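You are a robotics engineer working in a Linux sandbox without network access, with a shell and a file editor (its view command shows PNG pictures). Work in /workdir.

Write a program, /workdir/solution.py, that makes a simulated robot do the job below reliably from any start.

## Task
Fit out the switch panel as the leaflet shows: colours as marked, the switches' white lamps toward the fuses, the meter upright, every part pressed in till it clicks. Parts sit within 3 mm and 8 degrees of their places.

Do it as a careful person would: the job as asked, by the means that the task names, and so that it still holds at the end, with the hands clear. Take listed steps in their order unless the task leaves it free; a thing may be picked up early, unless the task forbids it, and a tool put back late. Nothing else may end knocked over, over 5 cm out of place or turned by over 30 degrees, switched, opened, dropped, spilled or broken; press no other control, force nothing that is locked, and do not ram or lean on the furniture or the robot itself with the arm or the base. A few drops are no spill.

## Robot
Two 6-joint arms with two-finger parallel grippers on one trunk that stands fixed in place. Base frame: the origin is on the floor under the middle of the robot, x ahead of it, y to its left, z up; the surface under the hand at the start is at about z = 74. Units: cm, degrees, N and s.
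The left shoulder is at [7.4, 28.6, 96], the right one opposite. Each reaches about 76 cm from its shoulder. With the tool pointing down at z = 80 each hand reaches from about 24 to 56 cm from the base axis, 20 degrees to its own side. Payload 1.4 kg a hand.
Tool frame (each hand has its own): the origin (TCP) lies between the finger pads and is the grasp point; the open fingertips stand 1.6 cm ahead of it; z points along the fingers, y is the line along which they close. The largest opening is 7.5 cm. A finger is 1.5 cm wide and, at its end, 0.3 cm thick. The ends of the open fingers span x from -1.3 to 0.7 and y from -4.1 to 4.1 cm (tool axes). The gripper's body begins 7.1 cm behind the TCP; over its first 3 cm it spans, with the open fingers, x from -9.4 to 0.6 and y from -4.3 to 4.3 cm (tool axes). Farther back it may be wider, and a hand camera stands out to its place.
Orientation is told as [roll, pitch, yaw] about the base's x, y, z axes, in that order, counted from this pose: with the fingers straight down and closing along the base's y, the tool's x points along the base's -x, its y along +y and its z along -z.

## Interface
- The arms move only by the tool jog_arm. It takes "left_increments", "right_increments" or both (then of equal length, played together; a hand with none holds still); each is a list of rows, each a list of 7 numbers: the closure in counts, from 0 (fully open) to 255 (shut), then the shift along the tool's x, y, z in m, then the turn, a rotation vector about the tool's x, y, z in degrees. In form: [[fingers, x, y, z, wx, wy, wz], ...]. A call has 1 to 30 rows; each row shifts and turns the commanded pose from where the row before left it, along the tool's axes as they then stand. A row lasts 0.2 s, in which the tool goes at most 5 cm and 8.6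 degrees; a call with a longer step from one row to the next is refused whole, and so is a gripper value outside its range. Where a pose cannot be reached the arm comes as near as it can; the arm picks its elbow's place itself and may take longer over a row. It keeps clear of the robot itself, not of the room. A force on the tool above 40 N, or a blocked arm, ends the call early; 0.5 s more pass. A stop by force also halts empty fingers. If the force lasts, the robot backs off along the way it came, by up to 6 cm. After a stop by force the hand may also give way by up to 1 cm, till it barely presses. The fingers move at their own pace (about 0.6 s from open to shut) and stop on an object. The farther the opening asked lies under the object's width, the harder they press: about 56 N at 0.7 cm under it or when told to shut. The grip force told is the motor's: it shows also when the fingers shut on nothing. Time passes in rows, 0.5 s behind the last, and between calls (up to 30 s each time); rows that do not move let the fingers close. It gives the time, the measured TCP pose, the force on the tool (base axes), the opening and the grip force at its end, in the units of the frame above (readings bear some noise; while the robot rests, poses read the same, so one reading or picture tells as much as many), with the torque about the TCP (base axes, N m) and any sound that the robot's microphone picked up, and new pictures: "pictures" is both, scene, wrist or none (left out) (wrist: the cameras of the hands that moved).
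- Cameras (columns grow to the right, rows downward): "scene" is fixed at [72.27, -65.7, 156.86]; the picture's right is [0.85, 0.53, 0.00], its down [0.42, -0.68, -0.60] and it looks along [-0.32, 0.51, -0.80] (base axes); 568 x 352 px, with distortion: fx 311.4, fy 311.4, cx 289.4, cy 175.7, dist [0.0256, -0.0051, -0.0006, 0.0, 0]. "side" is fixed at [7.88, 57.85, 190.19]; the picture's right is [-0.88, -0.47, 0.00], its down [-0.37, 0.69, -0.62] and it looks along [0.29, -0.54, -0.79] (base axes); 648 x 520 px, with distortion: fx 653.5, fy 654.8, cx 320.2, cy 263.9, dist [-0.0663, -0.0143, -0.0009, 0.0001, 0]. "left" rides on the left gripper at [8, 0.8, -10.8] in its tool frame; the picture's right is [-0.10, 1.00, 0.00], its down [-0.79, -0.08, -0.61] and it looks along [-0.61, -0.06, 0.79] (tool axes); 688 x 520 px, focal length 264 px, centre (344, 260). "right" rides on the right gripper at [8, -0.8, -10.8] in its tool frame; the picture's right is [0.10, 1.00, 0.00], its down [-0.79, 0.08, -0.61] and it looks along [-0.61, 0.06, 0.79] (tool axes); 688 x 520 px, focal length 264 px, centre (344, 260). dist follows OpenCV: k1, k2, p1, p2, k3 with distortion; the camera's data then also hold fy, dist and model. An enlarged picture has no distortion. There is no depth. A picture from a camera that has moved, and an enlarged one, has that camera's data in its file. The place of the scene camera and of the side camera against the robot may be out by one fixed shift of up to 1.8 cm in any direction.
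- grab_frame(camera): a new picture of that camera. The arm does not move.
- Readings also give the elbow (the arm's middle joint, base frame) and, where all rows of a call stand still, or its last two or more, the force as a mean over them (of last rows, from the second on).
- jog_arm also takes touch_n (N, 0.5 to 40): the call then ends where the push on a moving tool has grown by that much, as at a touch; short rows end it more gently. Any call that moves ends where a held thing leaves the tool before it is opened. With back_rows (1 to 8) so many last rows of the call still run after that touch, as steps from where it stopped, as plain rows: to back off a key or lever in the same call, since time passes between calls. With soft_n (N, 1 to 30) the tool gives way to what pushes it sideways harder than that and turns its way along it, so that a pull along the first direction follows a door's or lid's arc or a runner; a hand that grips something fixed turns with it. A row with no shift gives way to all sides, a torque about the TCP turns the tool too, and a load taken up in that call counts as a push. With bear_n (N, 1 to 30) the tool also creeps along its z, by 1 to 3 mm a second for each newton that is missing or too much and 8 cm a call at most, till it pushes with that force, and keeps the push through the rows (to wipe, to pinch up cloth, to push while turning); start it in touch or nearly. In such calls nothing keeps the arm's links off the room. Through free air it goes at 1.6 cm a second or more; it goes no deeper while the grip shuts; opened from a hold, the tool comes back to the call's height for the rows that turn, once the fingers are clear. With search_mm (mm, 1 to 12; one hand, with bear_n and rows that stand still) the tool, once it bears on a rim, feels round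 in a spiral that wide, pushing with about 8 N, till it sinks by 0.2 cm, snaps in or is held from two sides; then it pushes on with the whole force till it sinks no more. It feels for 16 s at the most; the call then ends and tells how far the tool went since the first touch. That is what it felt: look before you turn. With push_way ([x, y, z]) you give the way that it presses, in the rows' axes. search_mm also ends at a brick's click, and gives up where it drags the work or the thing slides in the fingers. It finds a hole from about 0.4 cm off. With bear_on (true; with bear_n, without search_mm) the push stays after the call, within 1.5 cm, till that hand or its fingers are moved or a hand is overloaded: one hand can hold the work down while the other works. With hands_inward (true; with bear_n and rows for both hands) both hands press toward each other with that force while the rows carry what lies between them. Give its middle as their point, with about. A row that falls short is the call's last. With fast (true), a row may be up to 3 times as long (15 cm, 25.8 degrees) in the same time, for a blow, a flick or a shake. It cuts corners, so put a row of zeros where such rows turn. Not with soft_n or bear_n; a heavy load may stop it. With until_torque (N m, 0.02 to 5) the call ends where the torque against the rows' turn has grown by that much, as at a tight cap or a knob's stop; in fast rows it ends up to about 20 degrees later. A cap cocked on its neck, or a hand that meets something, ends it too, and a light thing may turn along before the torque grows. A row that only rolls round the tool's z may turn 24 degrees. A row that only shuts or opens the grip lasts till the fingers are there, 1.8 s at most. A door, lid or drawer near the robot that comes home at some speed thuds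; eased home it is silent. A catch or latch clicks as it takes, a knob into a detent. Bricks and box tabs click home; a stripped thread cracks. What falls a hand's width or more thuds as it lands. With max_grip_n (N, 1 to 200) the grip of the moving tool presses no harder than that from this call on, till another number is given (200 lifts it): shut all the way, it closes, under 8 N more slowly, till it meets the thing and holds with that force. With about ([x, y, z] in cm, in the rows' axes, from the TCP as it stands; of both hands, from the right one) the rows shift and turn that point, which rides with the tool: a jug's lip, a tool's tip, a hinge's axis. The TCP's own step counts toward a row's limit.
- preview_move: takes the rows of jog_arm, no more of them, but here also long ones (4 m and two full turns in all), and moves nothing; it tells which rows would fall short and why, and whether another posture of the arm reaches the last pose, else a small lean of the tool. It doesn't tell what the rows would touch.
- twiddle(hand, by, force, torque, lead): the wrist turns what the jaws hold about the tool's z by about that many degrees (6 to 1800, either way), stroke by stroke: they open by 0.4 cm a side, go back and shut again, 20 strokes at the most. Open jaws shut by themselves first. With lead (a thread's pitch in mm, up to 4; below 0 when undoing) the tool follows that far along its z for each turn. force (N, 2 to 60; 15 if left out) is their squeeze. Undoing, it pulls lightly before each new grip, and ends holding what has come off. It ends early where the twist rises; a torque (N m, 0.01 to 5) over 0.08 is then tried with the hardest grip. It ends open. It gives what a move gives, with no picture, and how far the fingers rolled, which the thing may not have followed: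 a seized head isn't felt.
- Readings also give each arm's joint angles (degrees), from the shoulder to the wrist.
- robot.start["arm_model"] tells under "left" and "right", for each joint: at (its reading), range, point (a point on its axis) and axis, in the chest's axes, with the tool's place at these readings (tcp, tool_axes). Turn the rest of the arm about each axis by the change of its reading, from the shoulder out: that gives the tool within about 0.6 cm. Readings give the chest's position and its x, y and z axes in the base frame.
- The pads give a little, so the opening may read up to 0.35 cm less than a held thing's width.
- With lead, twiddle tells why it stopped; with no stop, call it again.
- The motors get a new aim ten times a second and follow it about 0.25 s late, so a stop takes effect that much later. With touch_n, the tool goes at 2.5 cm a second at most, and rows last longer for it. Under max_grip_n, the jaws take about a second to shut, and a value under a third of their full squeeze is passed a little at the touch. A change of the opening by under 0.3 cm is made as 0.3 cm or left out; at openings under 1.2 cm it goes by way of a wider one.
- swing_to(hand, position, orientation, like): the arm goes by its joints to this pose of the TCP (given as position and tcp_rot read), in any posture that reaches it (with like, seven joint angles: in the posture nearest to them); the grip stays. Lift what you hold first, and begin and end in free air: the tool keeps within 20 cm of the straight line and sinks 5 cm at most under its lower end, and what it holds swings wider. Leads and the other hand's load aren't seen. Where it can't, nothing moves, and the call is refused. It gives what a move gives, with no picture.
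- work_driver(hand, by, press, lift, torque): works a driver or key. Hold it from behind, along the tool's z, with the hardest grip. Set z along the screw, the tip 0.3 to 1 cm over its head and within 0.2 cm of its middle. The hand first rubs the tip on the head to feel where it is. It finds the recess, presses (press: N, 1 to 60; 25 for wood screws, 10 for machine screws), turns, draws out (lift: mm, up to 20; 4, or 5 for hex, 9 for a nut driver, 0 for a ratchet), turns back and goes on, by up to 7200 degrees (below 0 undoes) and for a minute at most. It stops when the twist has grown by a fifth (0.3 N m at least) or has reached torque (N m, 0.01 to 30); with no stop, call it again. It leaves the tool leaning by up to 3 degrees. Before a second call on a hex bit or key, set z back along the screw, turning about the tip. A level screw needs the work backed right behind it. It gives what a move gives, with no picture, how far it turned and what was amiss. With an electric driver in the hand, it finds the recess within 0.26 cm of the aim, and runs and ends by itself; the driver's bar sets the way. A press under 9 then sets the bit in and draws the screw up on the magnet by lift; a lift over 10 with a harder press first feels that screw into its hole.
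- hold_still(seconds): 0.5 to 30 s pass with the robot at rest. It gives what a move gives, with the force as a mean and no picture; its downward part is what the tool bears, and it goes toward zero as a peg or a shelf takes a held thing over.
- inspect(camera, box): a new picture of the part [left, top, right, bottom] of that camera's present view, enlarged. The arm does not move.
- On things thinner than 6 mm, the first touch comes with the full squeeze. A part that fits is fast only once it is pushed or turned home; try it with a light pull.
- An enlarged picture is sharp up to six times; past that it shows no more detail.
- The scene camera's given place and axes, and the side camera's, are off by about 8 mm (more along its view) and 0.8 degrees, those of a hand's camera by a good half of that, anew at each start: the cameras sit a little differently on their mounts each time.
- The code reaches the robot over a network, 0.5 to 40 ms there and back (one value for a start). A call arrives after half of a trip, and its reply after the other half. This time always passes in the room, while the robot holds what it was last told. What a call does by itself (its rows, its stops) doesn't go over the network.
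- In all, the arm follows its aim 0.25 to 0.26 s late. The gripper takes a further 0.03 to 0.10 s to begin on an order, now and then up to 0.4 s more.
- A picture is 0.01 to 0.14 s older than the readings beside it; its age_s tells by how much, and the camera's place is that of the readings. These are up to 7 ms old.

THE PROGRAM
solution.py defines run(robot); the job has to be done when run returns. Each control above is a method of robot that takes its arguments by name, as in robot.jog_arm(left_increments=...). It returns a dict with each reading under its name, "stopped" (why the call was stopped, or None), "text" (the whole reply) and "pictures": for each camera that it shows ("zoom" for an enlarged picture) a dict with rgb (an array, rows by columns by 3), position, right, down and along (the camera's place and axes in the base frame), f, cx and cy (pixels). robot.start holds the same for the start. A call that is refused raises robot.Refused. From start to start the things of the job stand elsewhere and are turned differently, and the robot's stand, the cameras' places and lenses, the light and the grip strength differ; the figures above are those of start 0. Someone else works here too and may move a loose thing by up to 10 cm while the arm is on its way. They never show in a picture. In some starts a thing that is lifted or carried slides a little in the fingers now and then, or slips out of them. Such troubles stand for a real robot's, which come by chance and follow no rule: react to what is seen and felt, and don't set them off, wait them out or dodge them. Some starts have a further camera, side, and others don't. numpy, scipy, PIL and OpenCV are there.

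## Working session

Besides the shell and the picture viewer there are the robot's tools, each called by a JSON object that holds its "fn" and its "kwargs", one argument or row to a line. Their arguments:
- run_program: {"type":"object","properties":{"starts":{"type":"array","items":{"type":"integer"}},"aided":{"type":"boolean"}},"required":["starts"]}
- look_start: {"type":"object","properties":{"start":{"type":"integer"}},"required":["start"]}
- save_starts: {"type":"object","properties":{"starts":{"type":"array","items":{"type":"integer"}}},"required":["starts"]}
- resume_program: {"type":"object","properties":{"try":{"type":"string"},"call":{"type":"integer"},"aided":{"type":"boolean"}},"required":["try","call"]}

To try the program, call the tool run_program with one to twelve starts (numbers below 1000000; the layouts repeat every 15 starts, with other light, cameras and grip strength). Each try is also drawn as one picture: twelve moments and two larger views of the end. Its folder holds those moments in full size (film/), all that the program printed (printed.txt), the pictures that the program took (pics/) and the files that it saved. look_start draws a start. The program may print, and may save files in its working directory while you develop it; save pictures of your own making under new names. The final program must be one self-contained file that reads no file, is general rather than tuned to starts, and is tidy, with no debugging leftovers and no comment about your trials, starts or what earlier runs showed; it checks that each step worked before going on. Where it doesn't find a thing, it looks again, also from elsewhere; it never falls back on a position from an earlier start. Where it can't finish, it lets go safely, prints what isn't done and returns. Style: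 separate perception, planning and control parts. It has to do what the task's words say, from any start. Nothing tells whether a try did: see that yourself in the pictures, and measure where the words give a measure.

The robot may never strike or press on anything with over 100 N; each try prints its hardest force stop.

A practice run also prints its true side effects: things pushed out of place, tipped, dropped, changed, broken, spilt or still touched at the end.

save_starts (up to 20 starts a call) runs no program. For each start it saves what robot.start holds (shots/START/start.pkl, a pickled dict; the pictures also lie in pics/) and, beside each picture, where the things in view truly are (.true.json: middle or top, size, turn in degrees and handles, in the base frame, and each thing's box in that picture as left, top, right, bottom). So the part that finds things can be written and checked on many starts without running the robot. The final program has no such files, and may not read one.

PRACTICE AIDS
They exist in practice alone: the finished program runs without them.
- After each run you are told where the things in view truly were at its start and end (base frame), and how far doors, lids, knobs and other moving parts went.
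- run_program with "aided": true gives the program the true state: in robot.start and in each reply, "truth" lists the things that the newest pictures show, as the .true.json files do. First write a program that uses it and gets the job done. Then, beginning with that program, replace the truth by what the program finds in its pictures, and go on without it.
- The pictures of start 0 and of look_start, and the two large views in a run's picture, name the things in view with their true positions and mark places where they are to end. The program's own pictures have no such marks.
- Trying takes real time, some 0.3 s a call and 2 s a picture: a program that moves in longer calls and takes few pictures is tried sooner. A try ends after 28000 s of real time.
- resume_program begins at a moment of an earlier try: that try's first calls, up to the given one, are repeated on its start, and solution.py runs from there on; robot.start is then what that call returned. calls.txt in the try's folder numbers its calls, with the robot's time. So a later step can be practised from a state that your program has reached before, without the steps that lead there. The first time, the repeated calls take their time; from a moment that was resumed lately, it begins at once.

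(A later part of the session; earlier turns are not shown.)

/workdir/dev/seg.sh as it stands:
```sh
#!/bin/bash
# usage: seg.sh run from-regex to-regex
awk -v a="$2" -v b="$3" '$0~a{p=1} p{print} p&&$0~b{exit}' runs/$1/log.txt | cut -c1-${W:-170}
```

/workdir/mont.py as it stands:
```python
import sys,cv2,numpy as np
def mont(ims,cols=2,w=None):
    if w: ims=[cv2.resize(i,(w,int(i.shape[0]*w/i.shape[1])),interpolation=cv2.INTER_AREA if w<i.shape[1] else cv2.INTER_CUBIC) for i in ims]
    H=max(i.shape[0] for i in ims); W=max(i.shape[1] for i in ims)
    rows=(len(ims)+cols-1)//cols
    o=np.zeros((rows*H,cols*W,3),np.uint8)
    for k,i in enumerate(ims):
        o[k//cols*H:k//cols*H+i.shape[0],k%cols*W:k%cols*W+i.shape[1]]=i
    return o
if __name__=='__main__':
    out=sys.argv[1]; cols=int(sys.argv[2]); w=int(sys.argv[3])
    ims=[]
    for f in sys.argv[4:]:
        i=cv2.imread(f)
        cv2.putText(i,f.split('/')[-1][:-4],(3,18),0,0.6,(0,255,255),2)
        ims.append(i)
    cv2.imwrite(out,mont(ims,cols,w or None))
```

```bash
cd /workdir && python3 mont.py v/a.png 3 520 runs/024_start0/f037.jpg runs/024_start0/f040.jpg runs/024_start0/f259.jpg runs/024_start0/f262.jpg runs/024_start0/f279.jpg runs/024_start0/f282.jpg runs/024_start2/f063.jpg runs/024_start2/f066.jpg runs/024_start2/f068.jpg
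```

```text
(no output)
```

View /workdir/v/a.png

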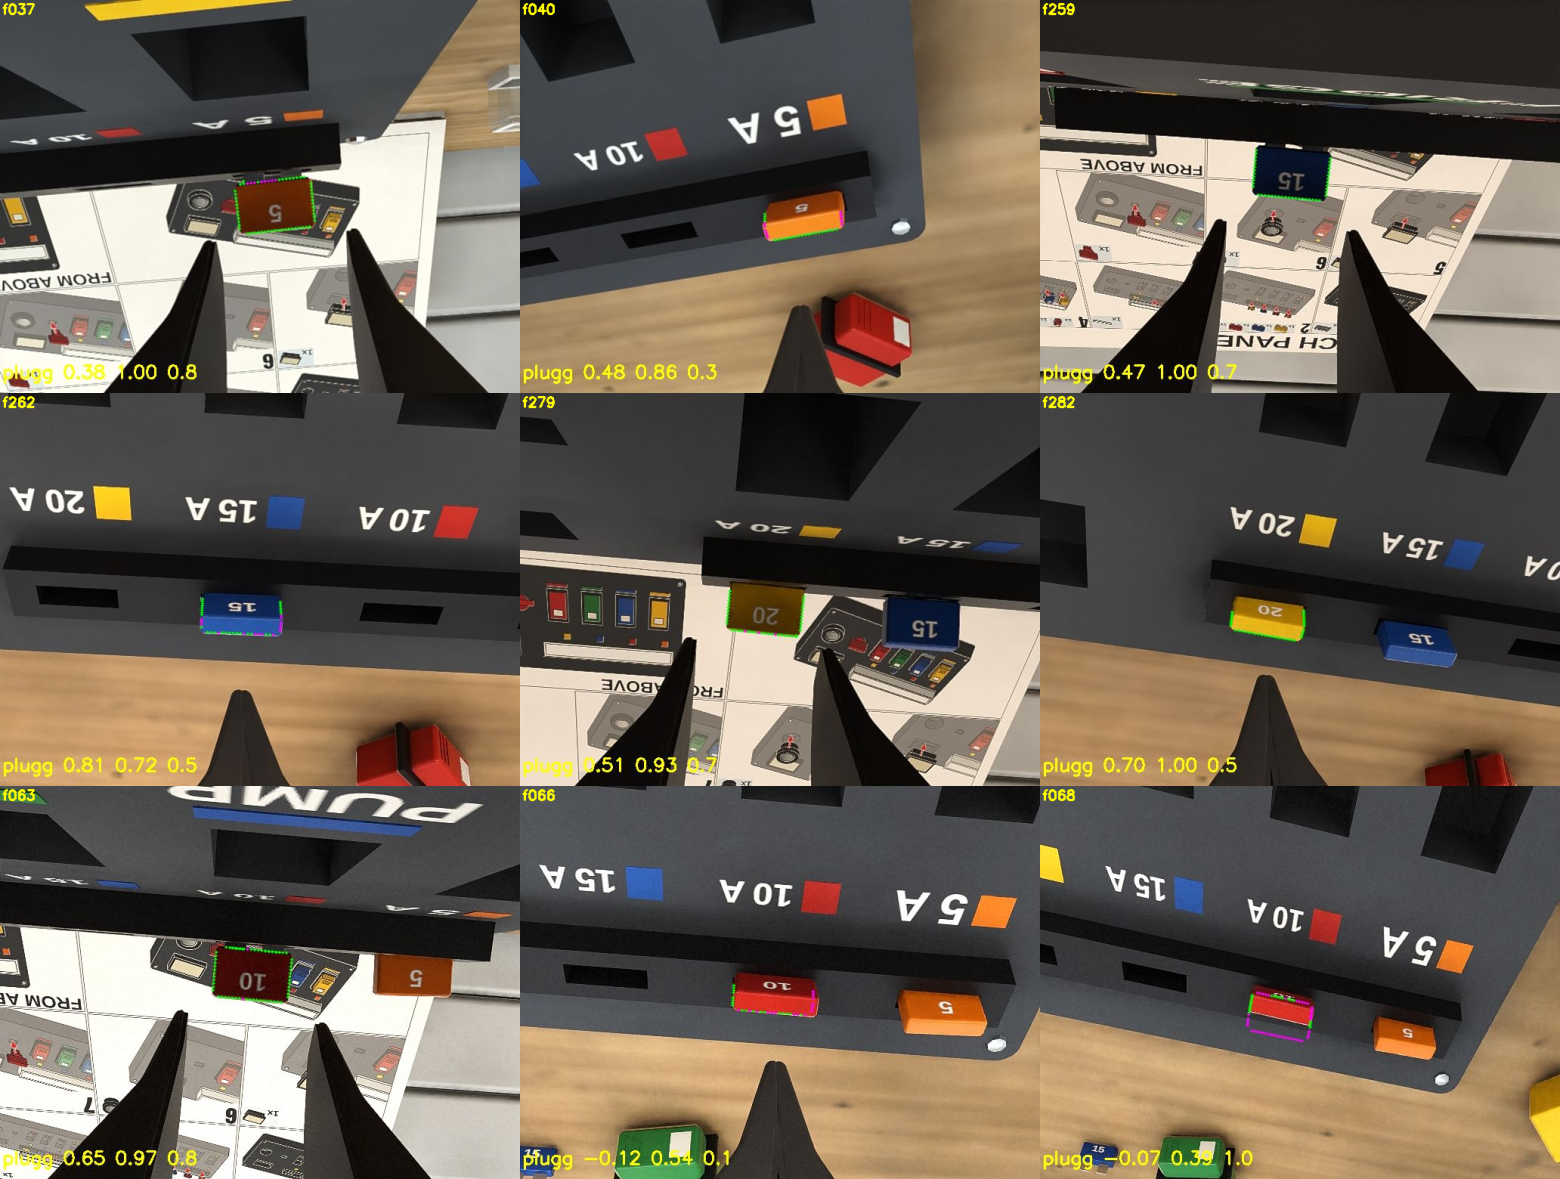

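```bash
cd /workdir && ls runs/024_start2 | grep -v "^f[0-9]" ; python3 - <<'E'
import cv2,numpy as np
def c(f,x,y,w=230,h=150):
    im=cv2.imread(f);return cv2.resize(im[y-h//2:y+h//2,x-w//2:x+w//2],(w*3,h*3),interpolation=cv2.INTER_CUBIC)
g=lambda im:np.uint8(255*(im/255.)**.6)
a=[c('runs/024_start0/f278.jpg',510,190),c('runs/024_start0/f281.jpg',500,320),c('runs/024_start2/f065.jpg',340,280),c('runs/024_start2/f067.jpg',320,300),c('runs/024_start2/f062.jpg',335,240),c('runs/024_start2/f069.jpg',340,280)]
cv2.imwrite('v/a.png',g(np.vstack([np.hstack(a[:2]),np.hstack(a[2:4]),np.hstack(a[4:])])))
E
```

```text
calls.txt
log.txt
printed.txt
solution.py
states.pkl
```

View /workdir/v/a.png

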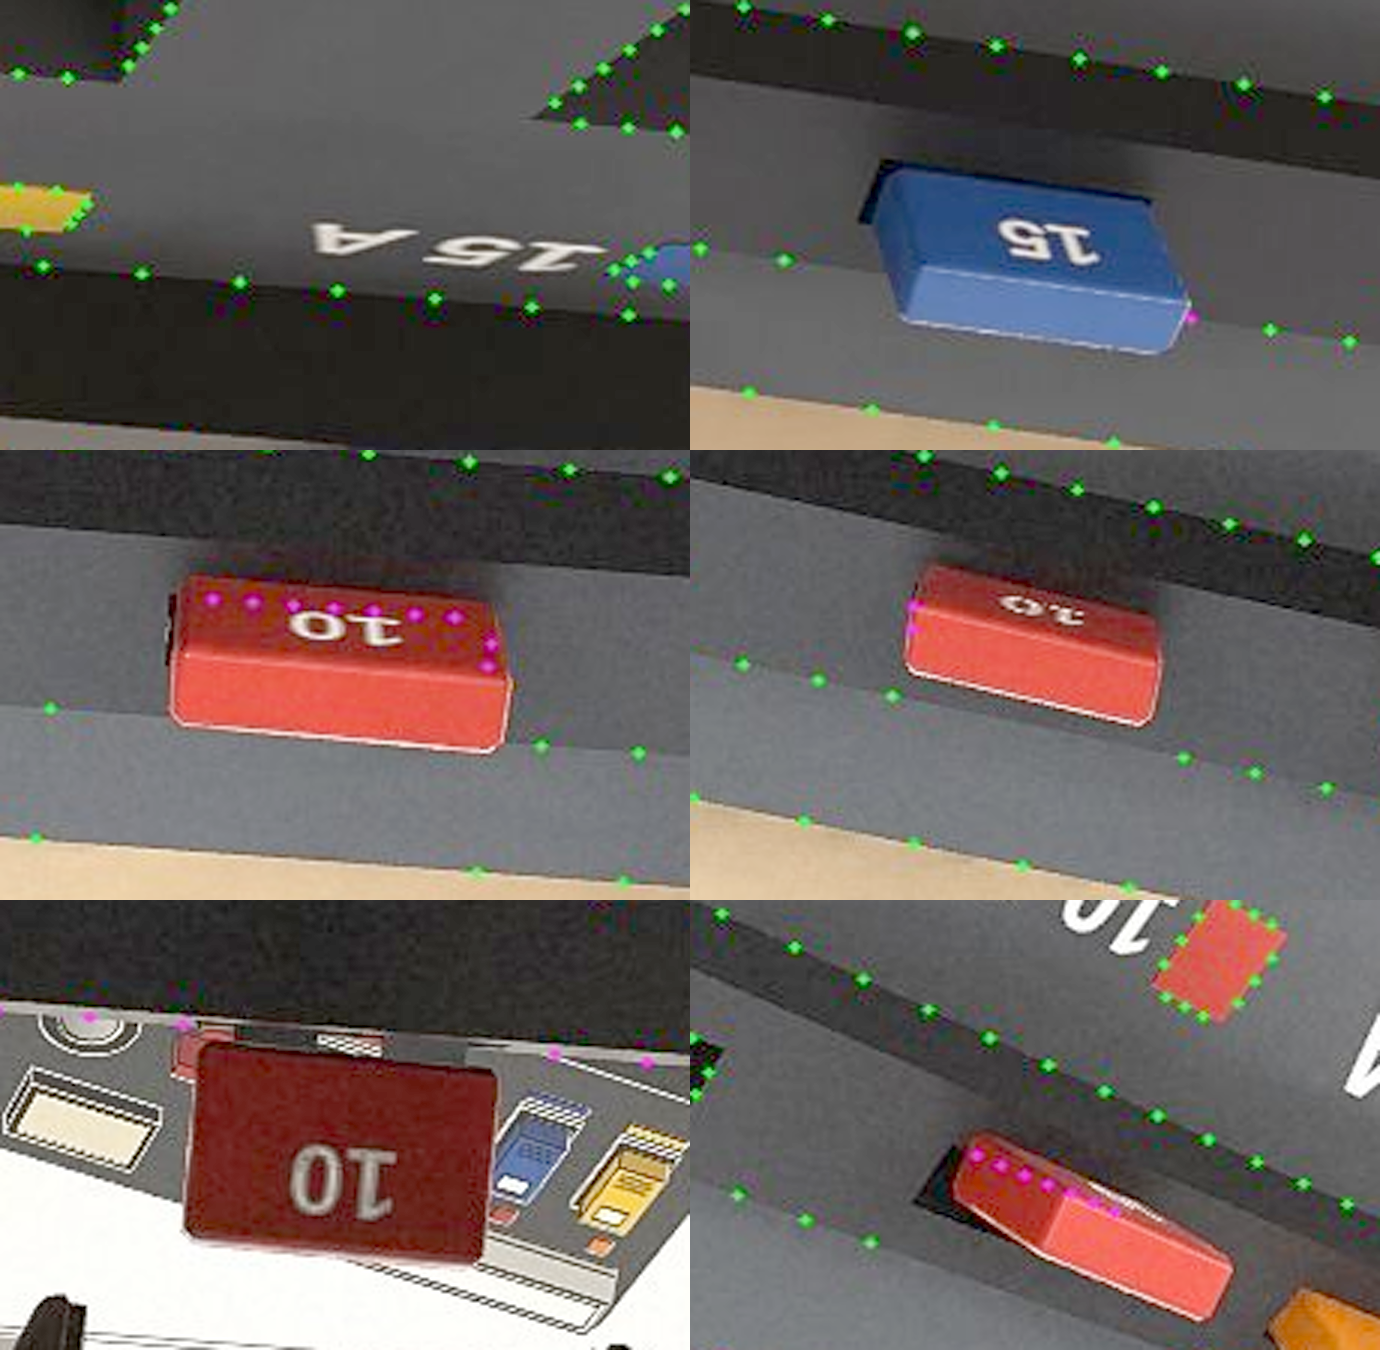

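```bash
cd /workdir && W=200 dev/seg.sh 024_start0 "c816 .*carry red fuse" "c888 .*carry" ; echo; W=200 dev/seg.sh 024_start4 "c912 .*carry red fuse" "a pose is out of reach" | head -60
```

```text
[2253s c816 r1771 p381] carry red fuse turn right w1.88 lean8>9 at[ 33.28 -45.24] to[ 36.03 -28.35] tip[0.   0.08 1.31]
   f189 track red fuse su0.68 sh1.00 in1.0 [-1.21  0.23  1.32 -0.02  0.02  0.08] 
   f190 track red fuse su0.58 sh0.99 in1.0 [ 1.68  0.2  -0.32  0.01  0.04  0.02] 
   f191 held_ red fuse su0.56 sh1.00 in0.9 [-2.18 -0.19 -0.14  0.03 -0.11 -0.12] 
   -> picked open1.79 vs plan [ 0.11  1.76 -0.21  0.1  -0.02 -0.08]
[2286s c830 r1789 p381] put_down 
   f192 held_ red fuse su0.35 sh1.00 in0.9 [-0.2   0.12 -0.15  0.   -0.04 -0.04] 
[2304s c838 r1803 p382] STEP advance red fuse
   f193 track red fuse su0.65 sh0.99 in1.0 [-0.72 -0.11  0.09 -0.09  0.04  0.01] 
[2304s c839 r1805 p382] carry red fuse turn right w1.88 lean1>0 at[ 36.17 -28.44] to[ 36.03 -28.35] tip[0.   0.16 1.13]
   f194 track red fuse su0.29 sh0.96 in1.0 [ 0.31  0.07  0.32  0.03  0.03 -0.  ] 
   f195 track red fuse su0.31 sh0.97 in1.0 [ 0.22 -0.06  0.05  0.02  0.03 -0.01] 
   f196 held_ red fuse su0.23 sh0.97 in0.8 [-2.73 -0.53  0.04  0.03 -0.16 -0.05] 
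   -> picked open1.79 vs plan [-0.04  2.65 -0.53 -0.03 -0.02 -0.07]
[2325s c850 r1817 p382] put_down 
[2335s c854 r1824 p382] STEP advance red fuse
   f197 track red fuse su0.37 sh0.99 in1.0 [-0.28  0.32  0.5  -0.08  0.06  0.03] 
[2335s c855 r1825 p383] carry red fuse turn right w1.88 lean1>0 at[ 36.29 -28.35] to[ 36.03 -28.35] tip[0.   0.16 1.13]
   f198 track red fuse su0.30 sh0.99 in1.0 [-0.1   0.1  -0.03  0.05  0.02  0.01] 
   f199 track red fuse su0.29 sh0.97 in1.0 [ 0.23  0.01 -0.06  0.03  0.02  0.05] 
   f200 held_ red fuse su0.25 sh0.97 in0.8 [-2.77 -0.36  0.13  0.03 -0.17 -0.1 ] 
   -> picked open1.79 vs plan [-0.13  2.64 -0.36 -0.04 -0.02 -0.11]
[2356s c866 r1837 p383] put_down 
[2366s c870 r1843 p383] STEP advance red fuse
   f201 track red fuse su0.46 sh1.00 in1.0 [-0.44  0.36  0.45 -0.02  0.05  0.08] 
[2366s c871 r1844 p384] carry red fuse turn right w1.88 lean1>0 at[ 36.19 -28.51] to[ 36.03 -28.35] tip[0.   0.16 1.13]
   f202 track red fuse su0.30 sh1.00 in1.0 [-0.07 -0.05  0.    0.    0.04 -0.03] 
   f203 track red fuse su0.31 sh0.95 in1.0 [ 0.31  0.23 -0.01  0.01 -0.    0.09] 
   f204 held_ red fuse su0.25 sh0.97 in0.9 [-2.77 -0.58 -0.01  0.03 -0.16 -0.13] 
   -> picked open1.79 vs plan [ 0.01  2.87 -0.58  0.1  -0.02 -0.1 ]
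[2389s c883 r1858 p384] put_down 
[2399s c887 r1864 p384] STEP advance red fuse
   f205 track red fuse su0.38 sh1.00 in1.0 [-0.41  0.16  0.45 -0.02  0.04  0.03] 
[2399s c888 r1865 p385] carry red fuse turn right w1.88 lean1>0 at[ 36.19 -28.4 ] to[ 36.03 -28.35] tip[0.   0.16 1.13]

[2466s c912 r2005 p432] carry red fuse turn right w1.88 lean1>3 at[ 53.05 -24.53] to[34.77  1.56] tip[0.   0.16 1.31]
   f244 track red fuse su0.72 sh0.98 in1.0 [ 0.07 -0.03  0.56 -0.07  0.07 -0.06] 
   f245 track red fuse su0.46 sh1.00 in1.0 [ 0.16 -0.15 -0.2  -0.   -0.01  0.01] 
   f246 held_ red fuse su0.49 sh1.00 in0.9 [ 0.71 -0.04 -0.43  0.    0.09 -0.07] 
   -> picked open1.80 vs plan [-0.43  1.14 -0.06  0.17 -0.01  0.09]
[2500s c926 r2024 p432] put_down 
   f247 held_ red fuse su0.62 sh1.00 in0.9 [-0.42 -0.06 -0.1   0.    0.01 -0.01] 
[2518s c934 r2037 p432] STEP advance red fuse
   f248 track red fuse su0.68 sh1.00 in1.0 [-1.37  0.06 -0.44 -0.08  0.01  0.03] 
[2518s c935 r2038 p433] carry red fuse turn left w1.88 lean2>3 at[34.88  1.49] to[35.08 25.38] tip[0.   0.16 1.31]
   f249 track red fuse su0.70 sh0.99 in1.0 [-0.14  0.31  1.31 -0.06  0.1  -0.05] 
   f250 track red fuse su0.69 sh1.00 in1.0 [-0.26 -0.06 -0.26 -0.02  0.05  0.02] 
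   f251 held_ red fuse su0.69 sh1.00 in0.9 [ 0.25  0.03  0.1  -0.    0.01  0.06] 
   -> picked open1.80 vs plan [ 0.1   0.63  0.03  0.16 -0.    0.09]
[2553s c950 r2057 p433] put_down 
   f252 held_ red fuse su0.40 sh0.97 in0.9 [-0.18  0.04  0.13 -0.    0.02 -0.01] 
[2573s c958 r2070 p433] STEP advance red fuse
   f253 track red fuse su0.58 sh0.96 in1.0 [-1.48  0.38  0.58  0.05  0.1   0.05] 
[2573s c959 r2072 p435] drag red fuse left [35.08 26.66 74.37] [-13.52   3.62   0.  ] lean5
   f254 track red fuse su0.70 sh1.00 in0.6 [ 0.24 -0.29 -0.53 -0.04  0.06  0.03] 
[2605s c969 r2088 p435] STEP advance red fuse
   f255 track red fuse su0.61 sh0.97 in0.9 [-0.58  3.92 -0.39  0.31  0.05 -0.26] 
[2605s c970 r2091 p436] drag red fuse left [20.97 30.14 74.26] [-5.2  3.   0. ] lean34
   f256 track red fuse su0.58 sh1.00 in0.9 [ 0.96  0.38  0.76  0.02 -0.   -0.02] 
   TEXT ['heard: thud, thud, thud']
   TEXT ["left hand out of reach, approached as far as the arm can: row 2 (row 2: the arm would meet the robot's body; short by 0.8 cm and 1.0 degrees)"]
Setback: a pose is out of reach
```

```bash
cd /workdir && W=180 dev/seg.sh 024_start12 "c216 .*carry orange fuse" "RESULT orange" | grep -v "STEP\|seek \|missing" | head -50; echo; W=180 dev/seg.sh 024_start12 "c316 .*carry red fuse" "no way" | head -50
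```

```text
[574s c216 r530 p122] carry orange fuse fetch right w1.88 lean6>6 at[ 63.24 -30.76] to[ 32.38 -32.26] tip[0.04 0.   1.11]
   f47 track orange fuse su0.04 sh0.28 in1.0 [-1.24 -0.55  0.75 -0.1   0.04 -0.34] UNSURE
Setback: the orange fuse is not where it was
   f48 track orange fuse su-0.81 sh0.13 in1.0 [-0.15 -2.53  0.04  0.21 -0.02  0.17] UNSURE
   f49 recog orange fuse su0.57 sh0.74 in1.0 [ -0.02  -1.    -0.02  64.33 -30.99  74.28] 
[591s c224 r544 p124] carry orange fuse turn right w1.88 lean28>27 at[ 64.33 -30.99] to[ 33.5  -31.33] tip[ 0.   -0.08  0.95]
   f50 track orange fuse su-0.36 sh0.34 in1.0 [ 0.87 -5.64 -1.08  0.04  0.15  0.51] UNSURE
Setback: the orange fuse is not where it was
   f51 track orange fuse su-0.34 sh0.37 in1.0 [ 0.59 -5.34 -2.    0.03  0.1   0.51] UNSURE
   f52 recog orange fuse su0.32 sh0.93 in1.0 [  0.    -1.    -0.01  63.27 -30.69  74.2 ] 
[607s c232 r556 p126] carry orange fuse turn right w1.88 lean49>48 at[ 63.27 -30.69] to[ 33.5  -31.33] tip[ 0.   -0.24  0.77]
   f53 track orange fuse su-1.00 sh0.00 in0.0 [-0. -0. -0.  0.  0.  0.] UNSURE
   f54 track orange fuse su0.00 sh0.00 in0.0 [0. 0. 0. 0. 0. 0.] UNSURE
   f55 held_ orange fuse su0.46 sh0.93 in0.9 [12.22 -1.86 -0.46  0.06  0.54  0.17] 
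   -> picked open1.79 vs plan [-1.69 12.12 -0.91 -0.07 -0.01  0.17]
[634s c245 r573 p126] put_down 
   f56 held_ orange fuse su0.46 sh0.98 in0.9 [ 0.29  0.68  0.01  0.    0.02 -0.16] 
   f57 track orange fuse su0.10 sh0.55 in1.0 [-1.08  0.23 -0.59 -0.08  0.08  0.12] UNSURE
   f58 recog orange fuse su0.41 sh0.96 in1.0 [  0.01  -1.     0.02  33.4  -31.25  74.03] 
[656s c255 r594 p129] drag orange fuse right [ 32.62 -32.27  74.31] [-9.66  2.59  0.  ] lean3
   f59 track orange fuse su0.29 sh0.99 in0.7 [-1.39  0.72 -1.16  0.06 -0.07  0.3 ] 
   f60 track orange fuse su0.73 sh0.90 in1.0 [-0.27 -5.81 -0.97 -0.44 -0.    0.03] 
[692s c267 r618 p131] drag orange fuse right [ 22.09 -30.46  74.34] [-6.  0.  0.] lean41
   f61 track orange fuse su0.19 sh0.94 in0.9 [-0.41  0.03  1.5  -0.1  -0.02  0.03] 
   f62 track orange fuse su-0.74 sh0.13 in1.0 [ 0.15  0.07 -0.09  0.03 -0.    0.04] UNSURE
   f63 recog orange fuse su0.23 sh0.88 in1.0 [ -0.    -1.     0.01  18.18 -29.69  74.19] 
[714s c277 r636 p133] drag orange fuse right [ 17.5  -30.78  74.45] [-3.  0.  0.] lean53
   f64 track orange fuse su0.23 sh0.93 in1.0 [-0.43  0.08  0.1   0.04  0.14 -0.05] 
   TEXT ["right hand out of reach, approached as far as the arm can: row 6 (row 6: the arm would meet the robot's body; short by 0.5 cm and 1.0 degrees)"]
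Setback: a pose is out of reach
   TEXT ["right hand out of reach, approached as far as the arm can: row 2 (row 2: the arm would meet the robot's body; short by 0.6 cm and 1.0 degrees)"]
Setback: a pose is out of reach
   TEXT ["right hand out of reach, approached as far as the arm can: row 2 (row 2: the arm would meet the robot's body; short by 0.9 cm and 1.0 degrees)"]
Setback: a pose is out of reach
   TEXT ["right hand out of reach, approached as far as the arm can: row 2 (row 2: the arm would meet the robot's body; short by 1.1 cm and 1.0 degrees)"]
Setback: a pose is out of reach
   -> RESULT orange fuse done=False clicked=False presses=0 proud=9.00 panel[48.09 -0.79] -90.7

[802s c316 r692 p138] carry red fuse turn right w1.88 lean29>30 at[ 23.41 -26.18] to[ 33.5  -27.33] tip[ 0.   -0.08  1.84]
   f70 track red fuse su0.67 sh1.00 in1.0 [-1.64 -0.3  -2.03 -0.1   0.09 -0.02] 
   f71 track red fuse su0.68 sh1.00 in1.0 [-1.15  0.18 -0.99 -0.03  0.09 -0.05] 
   f72 track red fuse su0.66 sh1.00 in1.0 [-0.91  0.15 -0.53  0.01  0.05 -0.07] 
   f73 held_ red fuse su0.37 sh1.00 in0.8 [ 3.78 -1.21 -0.12  0.01 -0.1   0.11] 
   -> picked open1.79 vs plan [ 0.5   3.82 -1.11  0.05 -0.02  0.28]
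[835s c330 r713 p138] put_down 
   f74 held_ red fuse su0.58 sh1.00 in0.8 [-2.92  0.12 -0.07  0.02  0.16 -0.05] 
[853s c338 r725 p139] STEP advance red fuse
   f75 track red fuse su0.73 sh1.00 in1.0 [-1.94  0.66 -1.1  -0.09  0.06  0.09] 
[853s c339 r729 p141] drag red fuse right [ 32.88 -28.36  74.4 ] [-10.   0.   0.] lean5
   f76 track red fuse su0.62 sh1.00 in0.8 [ 0.34 -0.86 -0.86 -0.02  0.02 -0.03] 
[886s c350 r746 p141] STEP advance red fuse
   f77 track red fuse su0.01 sh0.44 in1.0 [-3.92 -2.33 -0.85 -0.13  0.   -0.39] UNSURE
   f78 recog red fuse su0.62 sh0.80 in1.0 [  0.01  -1.    -0.01  23.59 -27.72  74.22] 
[890s c353 r752 p143] carry red fuse turn right w1.88 lean27>27 at[ 23.59 -27.72] to[ 33.5  -27.33] tip[ 0.   -0.08  1.84]
   f79 track red fuse su0.71 sh0.99 in1.0 [-2.91  0.69 -0.53 -0.08  0.08 -0.04] 
   f80 track red fuse su0.67 sh0.99 in1.0 [-2.8   0.41  0.06 -0.03  0.05  0.04] 
   f81 held_ red fuse su0.47 sh1.00 in0.8 [ 4.42 -0.42 -0.08 -0.01 -0.05  0.03] 
   -> picked open1.82 vs plan [ 0.12  4.07 -0.41 -0.14 -0.02  0.1 ]
[911s c363 r765 p143] put_down 
   f82 held_ red fuse su0.30 sh1.00 in0.8 [ 0.53 -0.05 -0.13 -0.   -0.03  0.01] 
[926s c370 r775 p144] STEP advance red fuse
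   f83 track red fuse su0.67 sh0.95 in1.0 [-0.83  0.42 -1.55 -0.02  0.06  0.07] 
[926s c371 r779 p145] drag red fuse right [ 33.08 -28.28  74.43] [-10.   0.   0.] lean3
   f84 track red fuse su0.62 sh1.00 in0.7 [-0.06 -0.69 -0.07 -0.05  0.04 -0.13] 
[954s c380 r794 p146] STEP advance red fuse
   f85 track red fuse su0.68 sh0.99 in1.0 [-0.29 -4.82 -0.42 -0.44 -0.04 -0.25] 
[954s c381 r797 p147] drag red fuse right [ 22.82 -28.66  74.41] [-6.  0.  0.] lean38
   f86 track red fuse su0.50 sh0.99 in1.0 [-0.2   0.72  0.88  0.    0.07 -0.04] 
[983s c390 r814 p148] STEP advance red fuse
   f87 track red fuse su-1.00 sh0.00 in1.0 [0. 0. 0. 0. 0. 0.] UNSURE
   f88 recog red fuse su0.19 sh0.76 in1.0 [  0.    -1.    -0.05  22.41 -27.37  74.15] 
[983s c392 r818 p150] drag red fuse right [ 21.75 -28.47  74.34] [-5.8   1.55  0.  ] lean44
   f89 track red fuse su0.14 sh0.97 in0.5 [-0.25 -0.33 -0.61 -0.01 -0.    0.01] 
[1012s c402 r833 p150] STEP advance red fuse
   f90 track red fuse su-1.00 sh0.00 in1.0 [0. 0. 0. 0. 0. 0.] UNSURE
   f91 recog red fuse su0.54 sh0.98 in1.0 [  0.01  -1.    -0.02  20.57 -27.12  74.19] 
[1016s c405 r839 p153] drag red fuse right [ 19.91 -28.23  74.42] [-5.8   1.55  0.  ] lean55
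   f92 track red fuse su0.26 sh0.95 in1.0 [ 1.4   0.03  0.66 -0.04  0.18  0.05] 
[1045s c415 r854 p153] STEP advance red fuse
   f93 track red fuse su-0.25 sh0.31 in1.0 [-0.67  9.88 -3.1  -0.13  0.01 -0.03] UNSURE
   f94 recognise none ['red fuse'] [ 14.29 -26.55  74.01]
   f95 track red fuse su-0.01 sh0.25 in1.0 [ 0.59 -1.68  0.39 -0.13 -0.01  0.14] UNSURE
   f96 recog red fuse su0.17 sh0.86 in1.0 [ -0.    -1.    -0.02  15.27 -26.08  74.26] 
   f97 track orange fuse su-0.13 sh0.28 in1.0 [-4.    0.56 -0.5  -0.09 -0.05 -0.14] UNSURE
   f98 recog orange fuse su0.22 sh0.82 in1.0 [ -0.    -1.    -0.01  15.67 -29.67  74.28] 
Setback: there is no way to take the red fuse
```

```bash
cd /workdir && W=190 dev/seg.sh 024_start7 "c165 .*carry red fuse" "c213 .*carry" | head -50; echo ....; W=190 dev/seg.sh 024_start7 "RESULT orange" "limit at 40" | head -30;  echo ....; W=190 dev/seg.sh 024_start7 "c839 .*carry blue fuse" "c927 .*carry" | head -60
```

```text
[442s c165 r405 p84] carry red fuse fetch right w1.90 lean21>21 at[57.96 -9.39] to[33.17  0.93] tip[-0.31  0.1   0.98]
   f29 track red fuse su0.00 sh0.00 in0.0 [0. 0. 0. 0. 0. 0.] UNSURE
   reach miss [-0.2   0.05  0.01]
   f30 track red fuse su0.00 sh0.00 in0.0 [0. 0. 0. 0. 0. 0.] UNSURE
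   f31 track red fuse su0.00 sh0.00 in0.0 [0. 0. 0. 0. 0. 0.] UNSURE
   TEXT ['stopped in row 3 (right hand): the held thing left the tool; the commanded pose is now the measured one']
Setback: stopped in row 3 (right hand): the held thing left the tool; the commanded pose is now the measured one
   f32 held_ red fuse su0.35 sh0.97 in0.7 [  4.99  -2.55 -10.78  -0.16   0.53  -0.38] 
[484s c184 r432 p86] put_down 
   TEXT ['stopped in row 9 (right hand): the held thing left the tool; the commanded pose is now the measured one']
Setback: stopped in row 9 (right hand): the held thing left the tool; the commanded pose is now the measured one
Setback: the red fuse is not in the hand
[496s c189 r439 p86] STEP advance blue fuse True
   f33 track blue fuse su0.37 sh0.98 in1.0 [-0.1  -0.23  0.1  -0.05  0.02 -0.08] 
Setback: there is no way to take the blue fuse
[506s c192 r448 p89] STEP advance blue fuse True
   f34 track blue fuse su0.39 sh0.99 in1.0 [ 0.23  0.01  0.39 -0.06 -0.05  0.08] 
[506s c193 r451 p91] carry blue fuse fetch right w1.88 lean1>1 at[ 58.31 -13.95] to[32.22  0.53] tip[ 0.03 -0.03  1.51]
   f35 track blue fuse su0.53 sh1.00 in1.0 [0.67 0.31 0.25 0.02 0.06 0.05] 
   reach miss [ 0.29 -0.05  0.2 ]
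   f36 track blue fuse su0.58 sh0.98 in1.0 [-0.3  -0.18 -0.03 -0.04  0.07 -0.08] 
   reach miss [0.32 0.08 0.6 ]
   f37 track blue fuse su0.60 sh0.99 in1.0 [ 0.1   0.18 -0.08  0.06 -0.01  0.07] 
Setback: the fingers do not get round the blue fuse
[538s c206 r474 p94] STEP advance orange fuse
   f38 track orange fuse su-0.35 sh0.99 in1.0 [ 0.21  0.79  0.56  0.06 -0.02 -0.13] UNSURE
   f39 recognise none ['orange fuse'] [ 34.47 -14.96  74.25]
[550s c210 r483 p96] seek 1 (array([ 34.47, -14.96,  74.25]),)
   f40 recog orange fuse su0.69 sh0.96 in1.0 [  0.01  -1.    -0.03  34.42 -16.1   74.29] 
   -> missing []
[559s c213 r491 p99] carry orange fuse fit right w1.88 lean23>69 at[ 34.42 -16.1 ] to[52.42  5.23] tip[0.   0.   1.66]
....
   -> RESULT orange fuse done=True clicked=True presses=1 proud=0.15 panel[48.42 -5.23] -90.4
[675s c261 r585 p101] STEP advance red fuse
   f57 recognise none ['red fuse'] [ 51.29 -18.99  74.6 ]
[680s c263 r590 p103] seek 1 (array([ 51.29, -18.99,  74.6 ]),)
   f58 recognise none ['red fuse'] [ 51.21 -14.07  74.6 ]
   f59 recognise none ['red fuse'] [42.01 -3.32 74.6 ]
   f60 recognise none ['red fuse'] [ 51.44 -13.83  74.6 ]
   f61 recognise none ['red fuse'] [49.55  6.73 74.6 ]
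   f62 recognise none ['red fuse'] [46.35 -4.33 74.6 ]
   f63 recognise none ['red fuse'] [ 54.71 -14.52  74.6 ]
   f64 recog red fuse su0.38 sh0.86 in0.6 [  0.03  -1.    -0.06  51.95 -13.01  77.95] 
   -> missing []
[739s c284 r649 p121] drag red fuse right [ 51.7  -14.27  78.13] [-18.35  -4.92   0.  ] lean0
   f65 track red fuse su0.36 sh0.50 in0.3 [-1.44  4.28 -1.93  0.31  0.07 -0.2 ] UNSURE
   reach miss [-0.03 -0.09 -0.37]
[783s c297 r676 p121] STEP advance red fuse
   f66 track red fuse su-1.00 sh0.00 in0.9 [0. 0. 0. 0. 0. 0.] UNSURE
   f67 recognise none ['red fuse'] [ 31.61 -19.49  77.9 ]
   f68 track red fuse su-1.00 sh0.00 in1.0 [0. 0. 0. 0. 0. 0.] UNSURE
   f69 recognise none ['red fuse'] [ 31.61 -19.49  77.9 ]
[789s c302 r684 p124] seek 1 (array([ 31.61, -19.49,  77.9 ]),)
   f70 recog red fuse su0.57 sh0.94 in0.8 [-1.   -0.04  0.   41.58 -2.73 74.93] 
   -> missing []
[799s c306 r696 p128] drag red fuse left [41.31 -3.99 75.87] [ -9.5  -16.45   0.  ] lean35
   f71 track red fuse su0.00 sh0.00 in0.0 [0. 0. 0. 0. 0. 0.] UNSURE
   reach miss [ 0.75 -0.9   1.5 ]
   TEXT ['stopped in row 8 (left hand): the force on the tool passed its limit at 40 N (the readings are from after the stop); the commanded pose is now the mea']
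....
[2359s c839 r1863 p322] carry blue fuse fit right w1.88 lean20>72 at[ 30.42 -27.73] to[52.43 -2.75] tip[0.   0.   1.66]
   f156 track blue fuse su0.70 sh0.85 in1.0 [-1.35 -0.04  0.54 -0.09  0.02 -0.16] 
   reach miss [ 0.2  -0.09  0.69]
   f157 track blue fuse su0.69 sh0.85 in1.0 [-1.69  0.01  0.11  0.04  0.08  0.02] 
   reach miss [ 0.13 -0.19  0.9 ]
   f158 track blue fuse su0.69 sh0.87 in1.0 [-0.63 -0.02 -0.03 -0.02  0.06  0.03] 
Setback: the fingers do not get round the blue fuse
[2391s c853 r1887 p323] STEP advance blue fuse
   f159 track blue fuse su0.71 sh0.97 in1.0 [-0.01 -0.34  0.44 -0.13  0.03 -0.05] 
[2391s c854 r1889 p324] carry blue fuse turn right w1.88 lean7>9 at[ 30.29 -27.74] to[34.77  0.56] tip[0.   0.08 1.49]
   f160 track blue fuse su0.29 sh0.98 in1.0 [-0.62  0.46 -0.43  0.19  0.05 -0.09] 
   f161 track blue fuse su0.31 sh0.92 in1.0 [-0.32  0.09  0.22  0.01  0.04 -0.05] 
   f162 held_ blue fuse su0.31 sh1.00 in0.9 [ 1.2  -0.18 -0.26  0.03  0.01  0.12] 
   -> picked open1.80 vs plan [-0.23  1.07 -0.22  0.02  0.02  0.11]
[2418s c866 r1906 p324] put_down 
   f163 held_ blue fuse su0.23 sh0.99 in0.9 [-0.29 -0.14 -0.37  0.   -0.01  0.  ] 
[2439s c874 r1922 p324] STEP advance blue fuse
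   f164 track blue fuse su0.33 sh1.00 in1.0 [-1.81  5.95 -0.5  -0.09  0.03 -0.11] 
[2439s c875 r1924 p325] carry blue fuse turn left w1.88 lean7>9 at[34.68  1.19] to[36.49 26.06] tip[0.   0.08 1.49]
   f165 track blue fuse su0.49 sh1.00 in1.0 [-0.43 -0.04  0.61 -0.04  0.01  0.09] 
   reach miss [-0.42  0.15  0.86]
   f166 track blue fuse su0.23 sh1.00 in1.0 [ 0.23  0.18  0.81 -0.03  0.11 -0.09] 
   reach miss [-0.7   0.4   0.55]
   f167 track blue fuse su0.21 sh0.99 in0.9 [-0.14 -0.64 -0.91 -0.01  0.04 -0.06] 
Setback: the fingers do not get round the blue fuse
[2478s c891 r1959 p325] STEP advance blue fuse
   f168 track blue fuse su0.55 sh1.00 in1.0 [-0.49 -0.14  1.01  0.02  0.03 -0.02] 
[2478s c892 r1961 p327] drag blue fuse right [33.57  0.57 74.4 ] [ -9.5  -16.45   0.  ] lean0
   f169 track blue fuse su0.32 sh0.99 in0.7 [ 0.14 -0.33 -1.12  0.07  0.01  0.01] 
   reach miss [-0.13 -0.17  0.08]
[2524s c906 r1987 p327] STEP advance blue fuse
   f170 track blue fuse su-0.99 sh0.00 in1.0 [-0. -0. -0.  0.  0.  0.] UNSURE
   f171 recog blue fuse su0.51 sh0.90 in1.0 [  0.01  -1.    -0.02  25.58 -13.34  74.24] 
[2529s c909 r1994 p329] carry blue fuse turn left w1.88 lean20>21 at[ 25.58 -13.34] to[36.49 27.96] tip[0.   0.   1.49]
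   f172 track blue fuse su0.30 sh0.75 in1.0 [-0.47  0.54  0.3  -0.13 -0.    0.16] 
   reach miss [2.4  0.62 3.33]
   f173 track blue fuse su0.26 sh0.73 in1.0 [-0.38  0.22  0.    0.05  0.04  0.22] 
   TEXT ["left hand out of reach, approached as far as the arm can: row 2 (row 2: the arm would meet the robot's body; short by 0.7 cm and 1.0 degrees)"]
Setback: a pose is out of reach
[2571s c926 r2028 p329] STEP advance blue fuse
   f174 track blue fuse su0.26 sh0.89 in1.0 [-0.78  0.46  0.15 -0.17 -0.02  0.07] 
[2571s c927 r2029 p330] carry blue fuse turn left w1.88 lean25>27 at[ 25.62 -13.52] to[36.49 26.06] tip[ 0.   -0.08  1.84]
```

```bash
cd /workdir && python3 mont.py v/a.png 4 400 runs/024_start12/f047.jpg runs/024_start12/f049.jpg runs/024_start12/f050.jpg runs/024_start12/f052.jpg runs/024_start12/f053.jpg runs/024_start12/f054.jpg runs/024_start12/f055.jpg runs/024_start12/f057.jpg  runs/024_start12/f058.jpg runs/024_start12/f077.jpg runs/024_start12/f078.jpg runs/024_start12/f087.jpg
```

```text
(no output)
```

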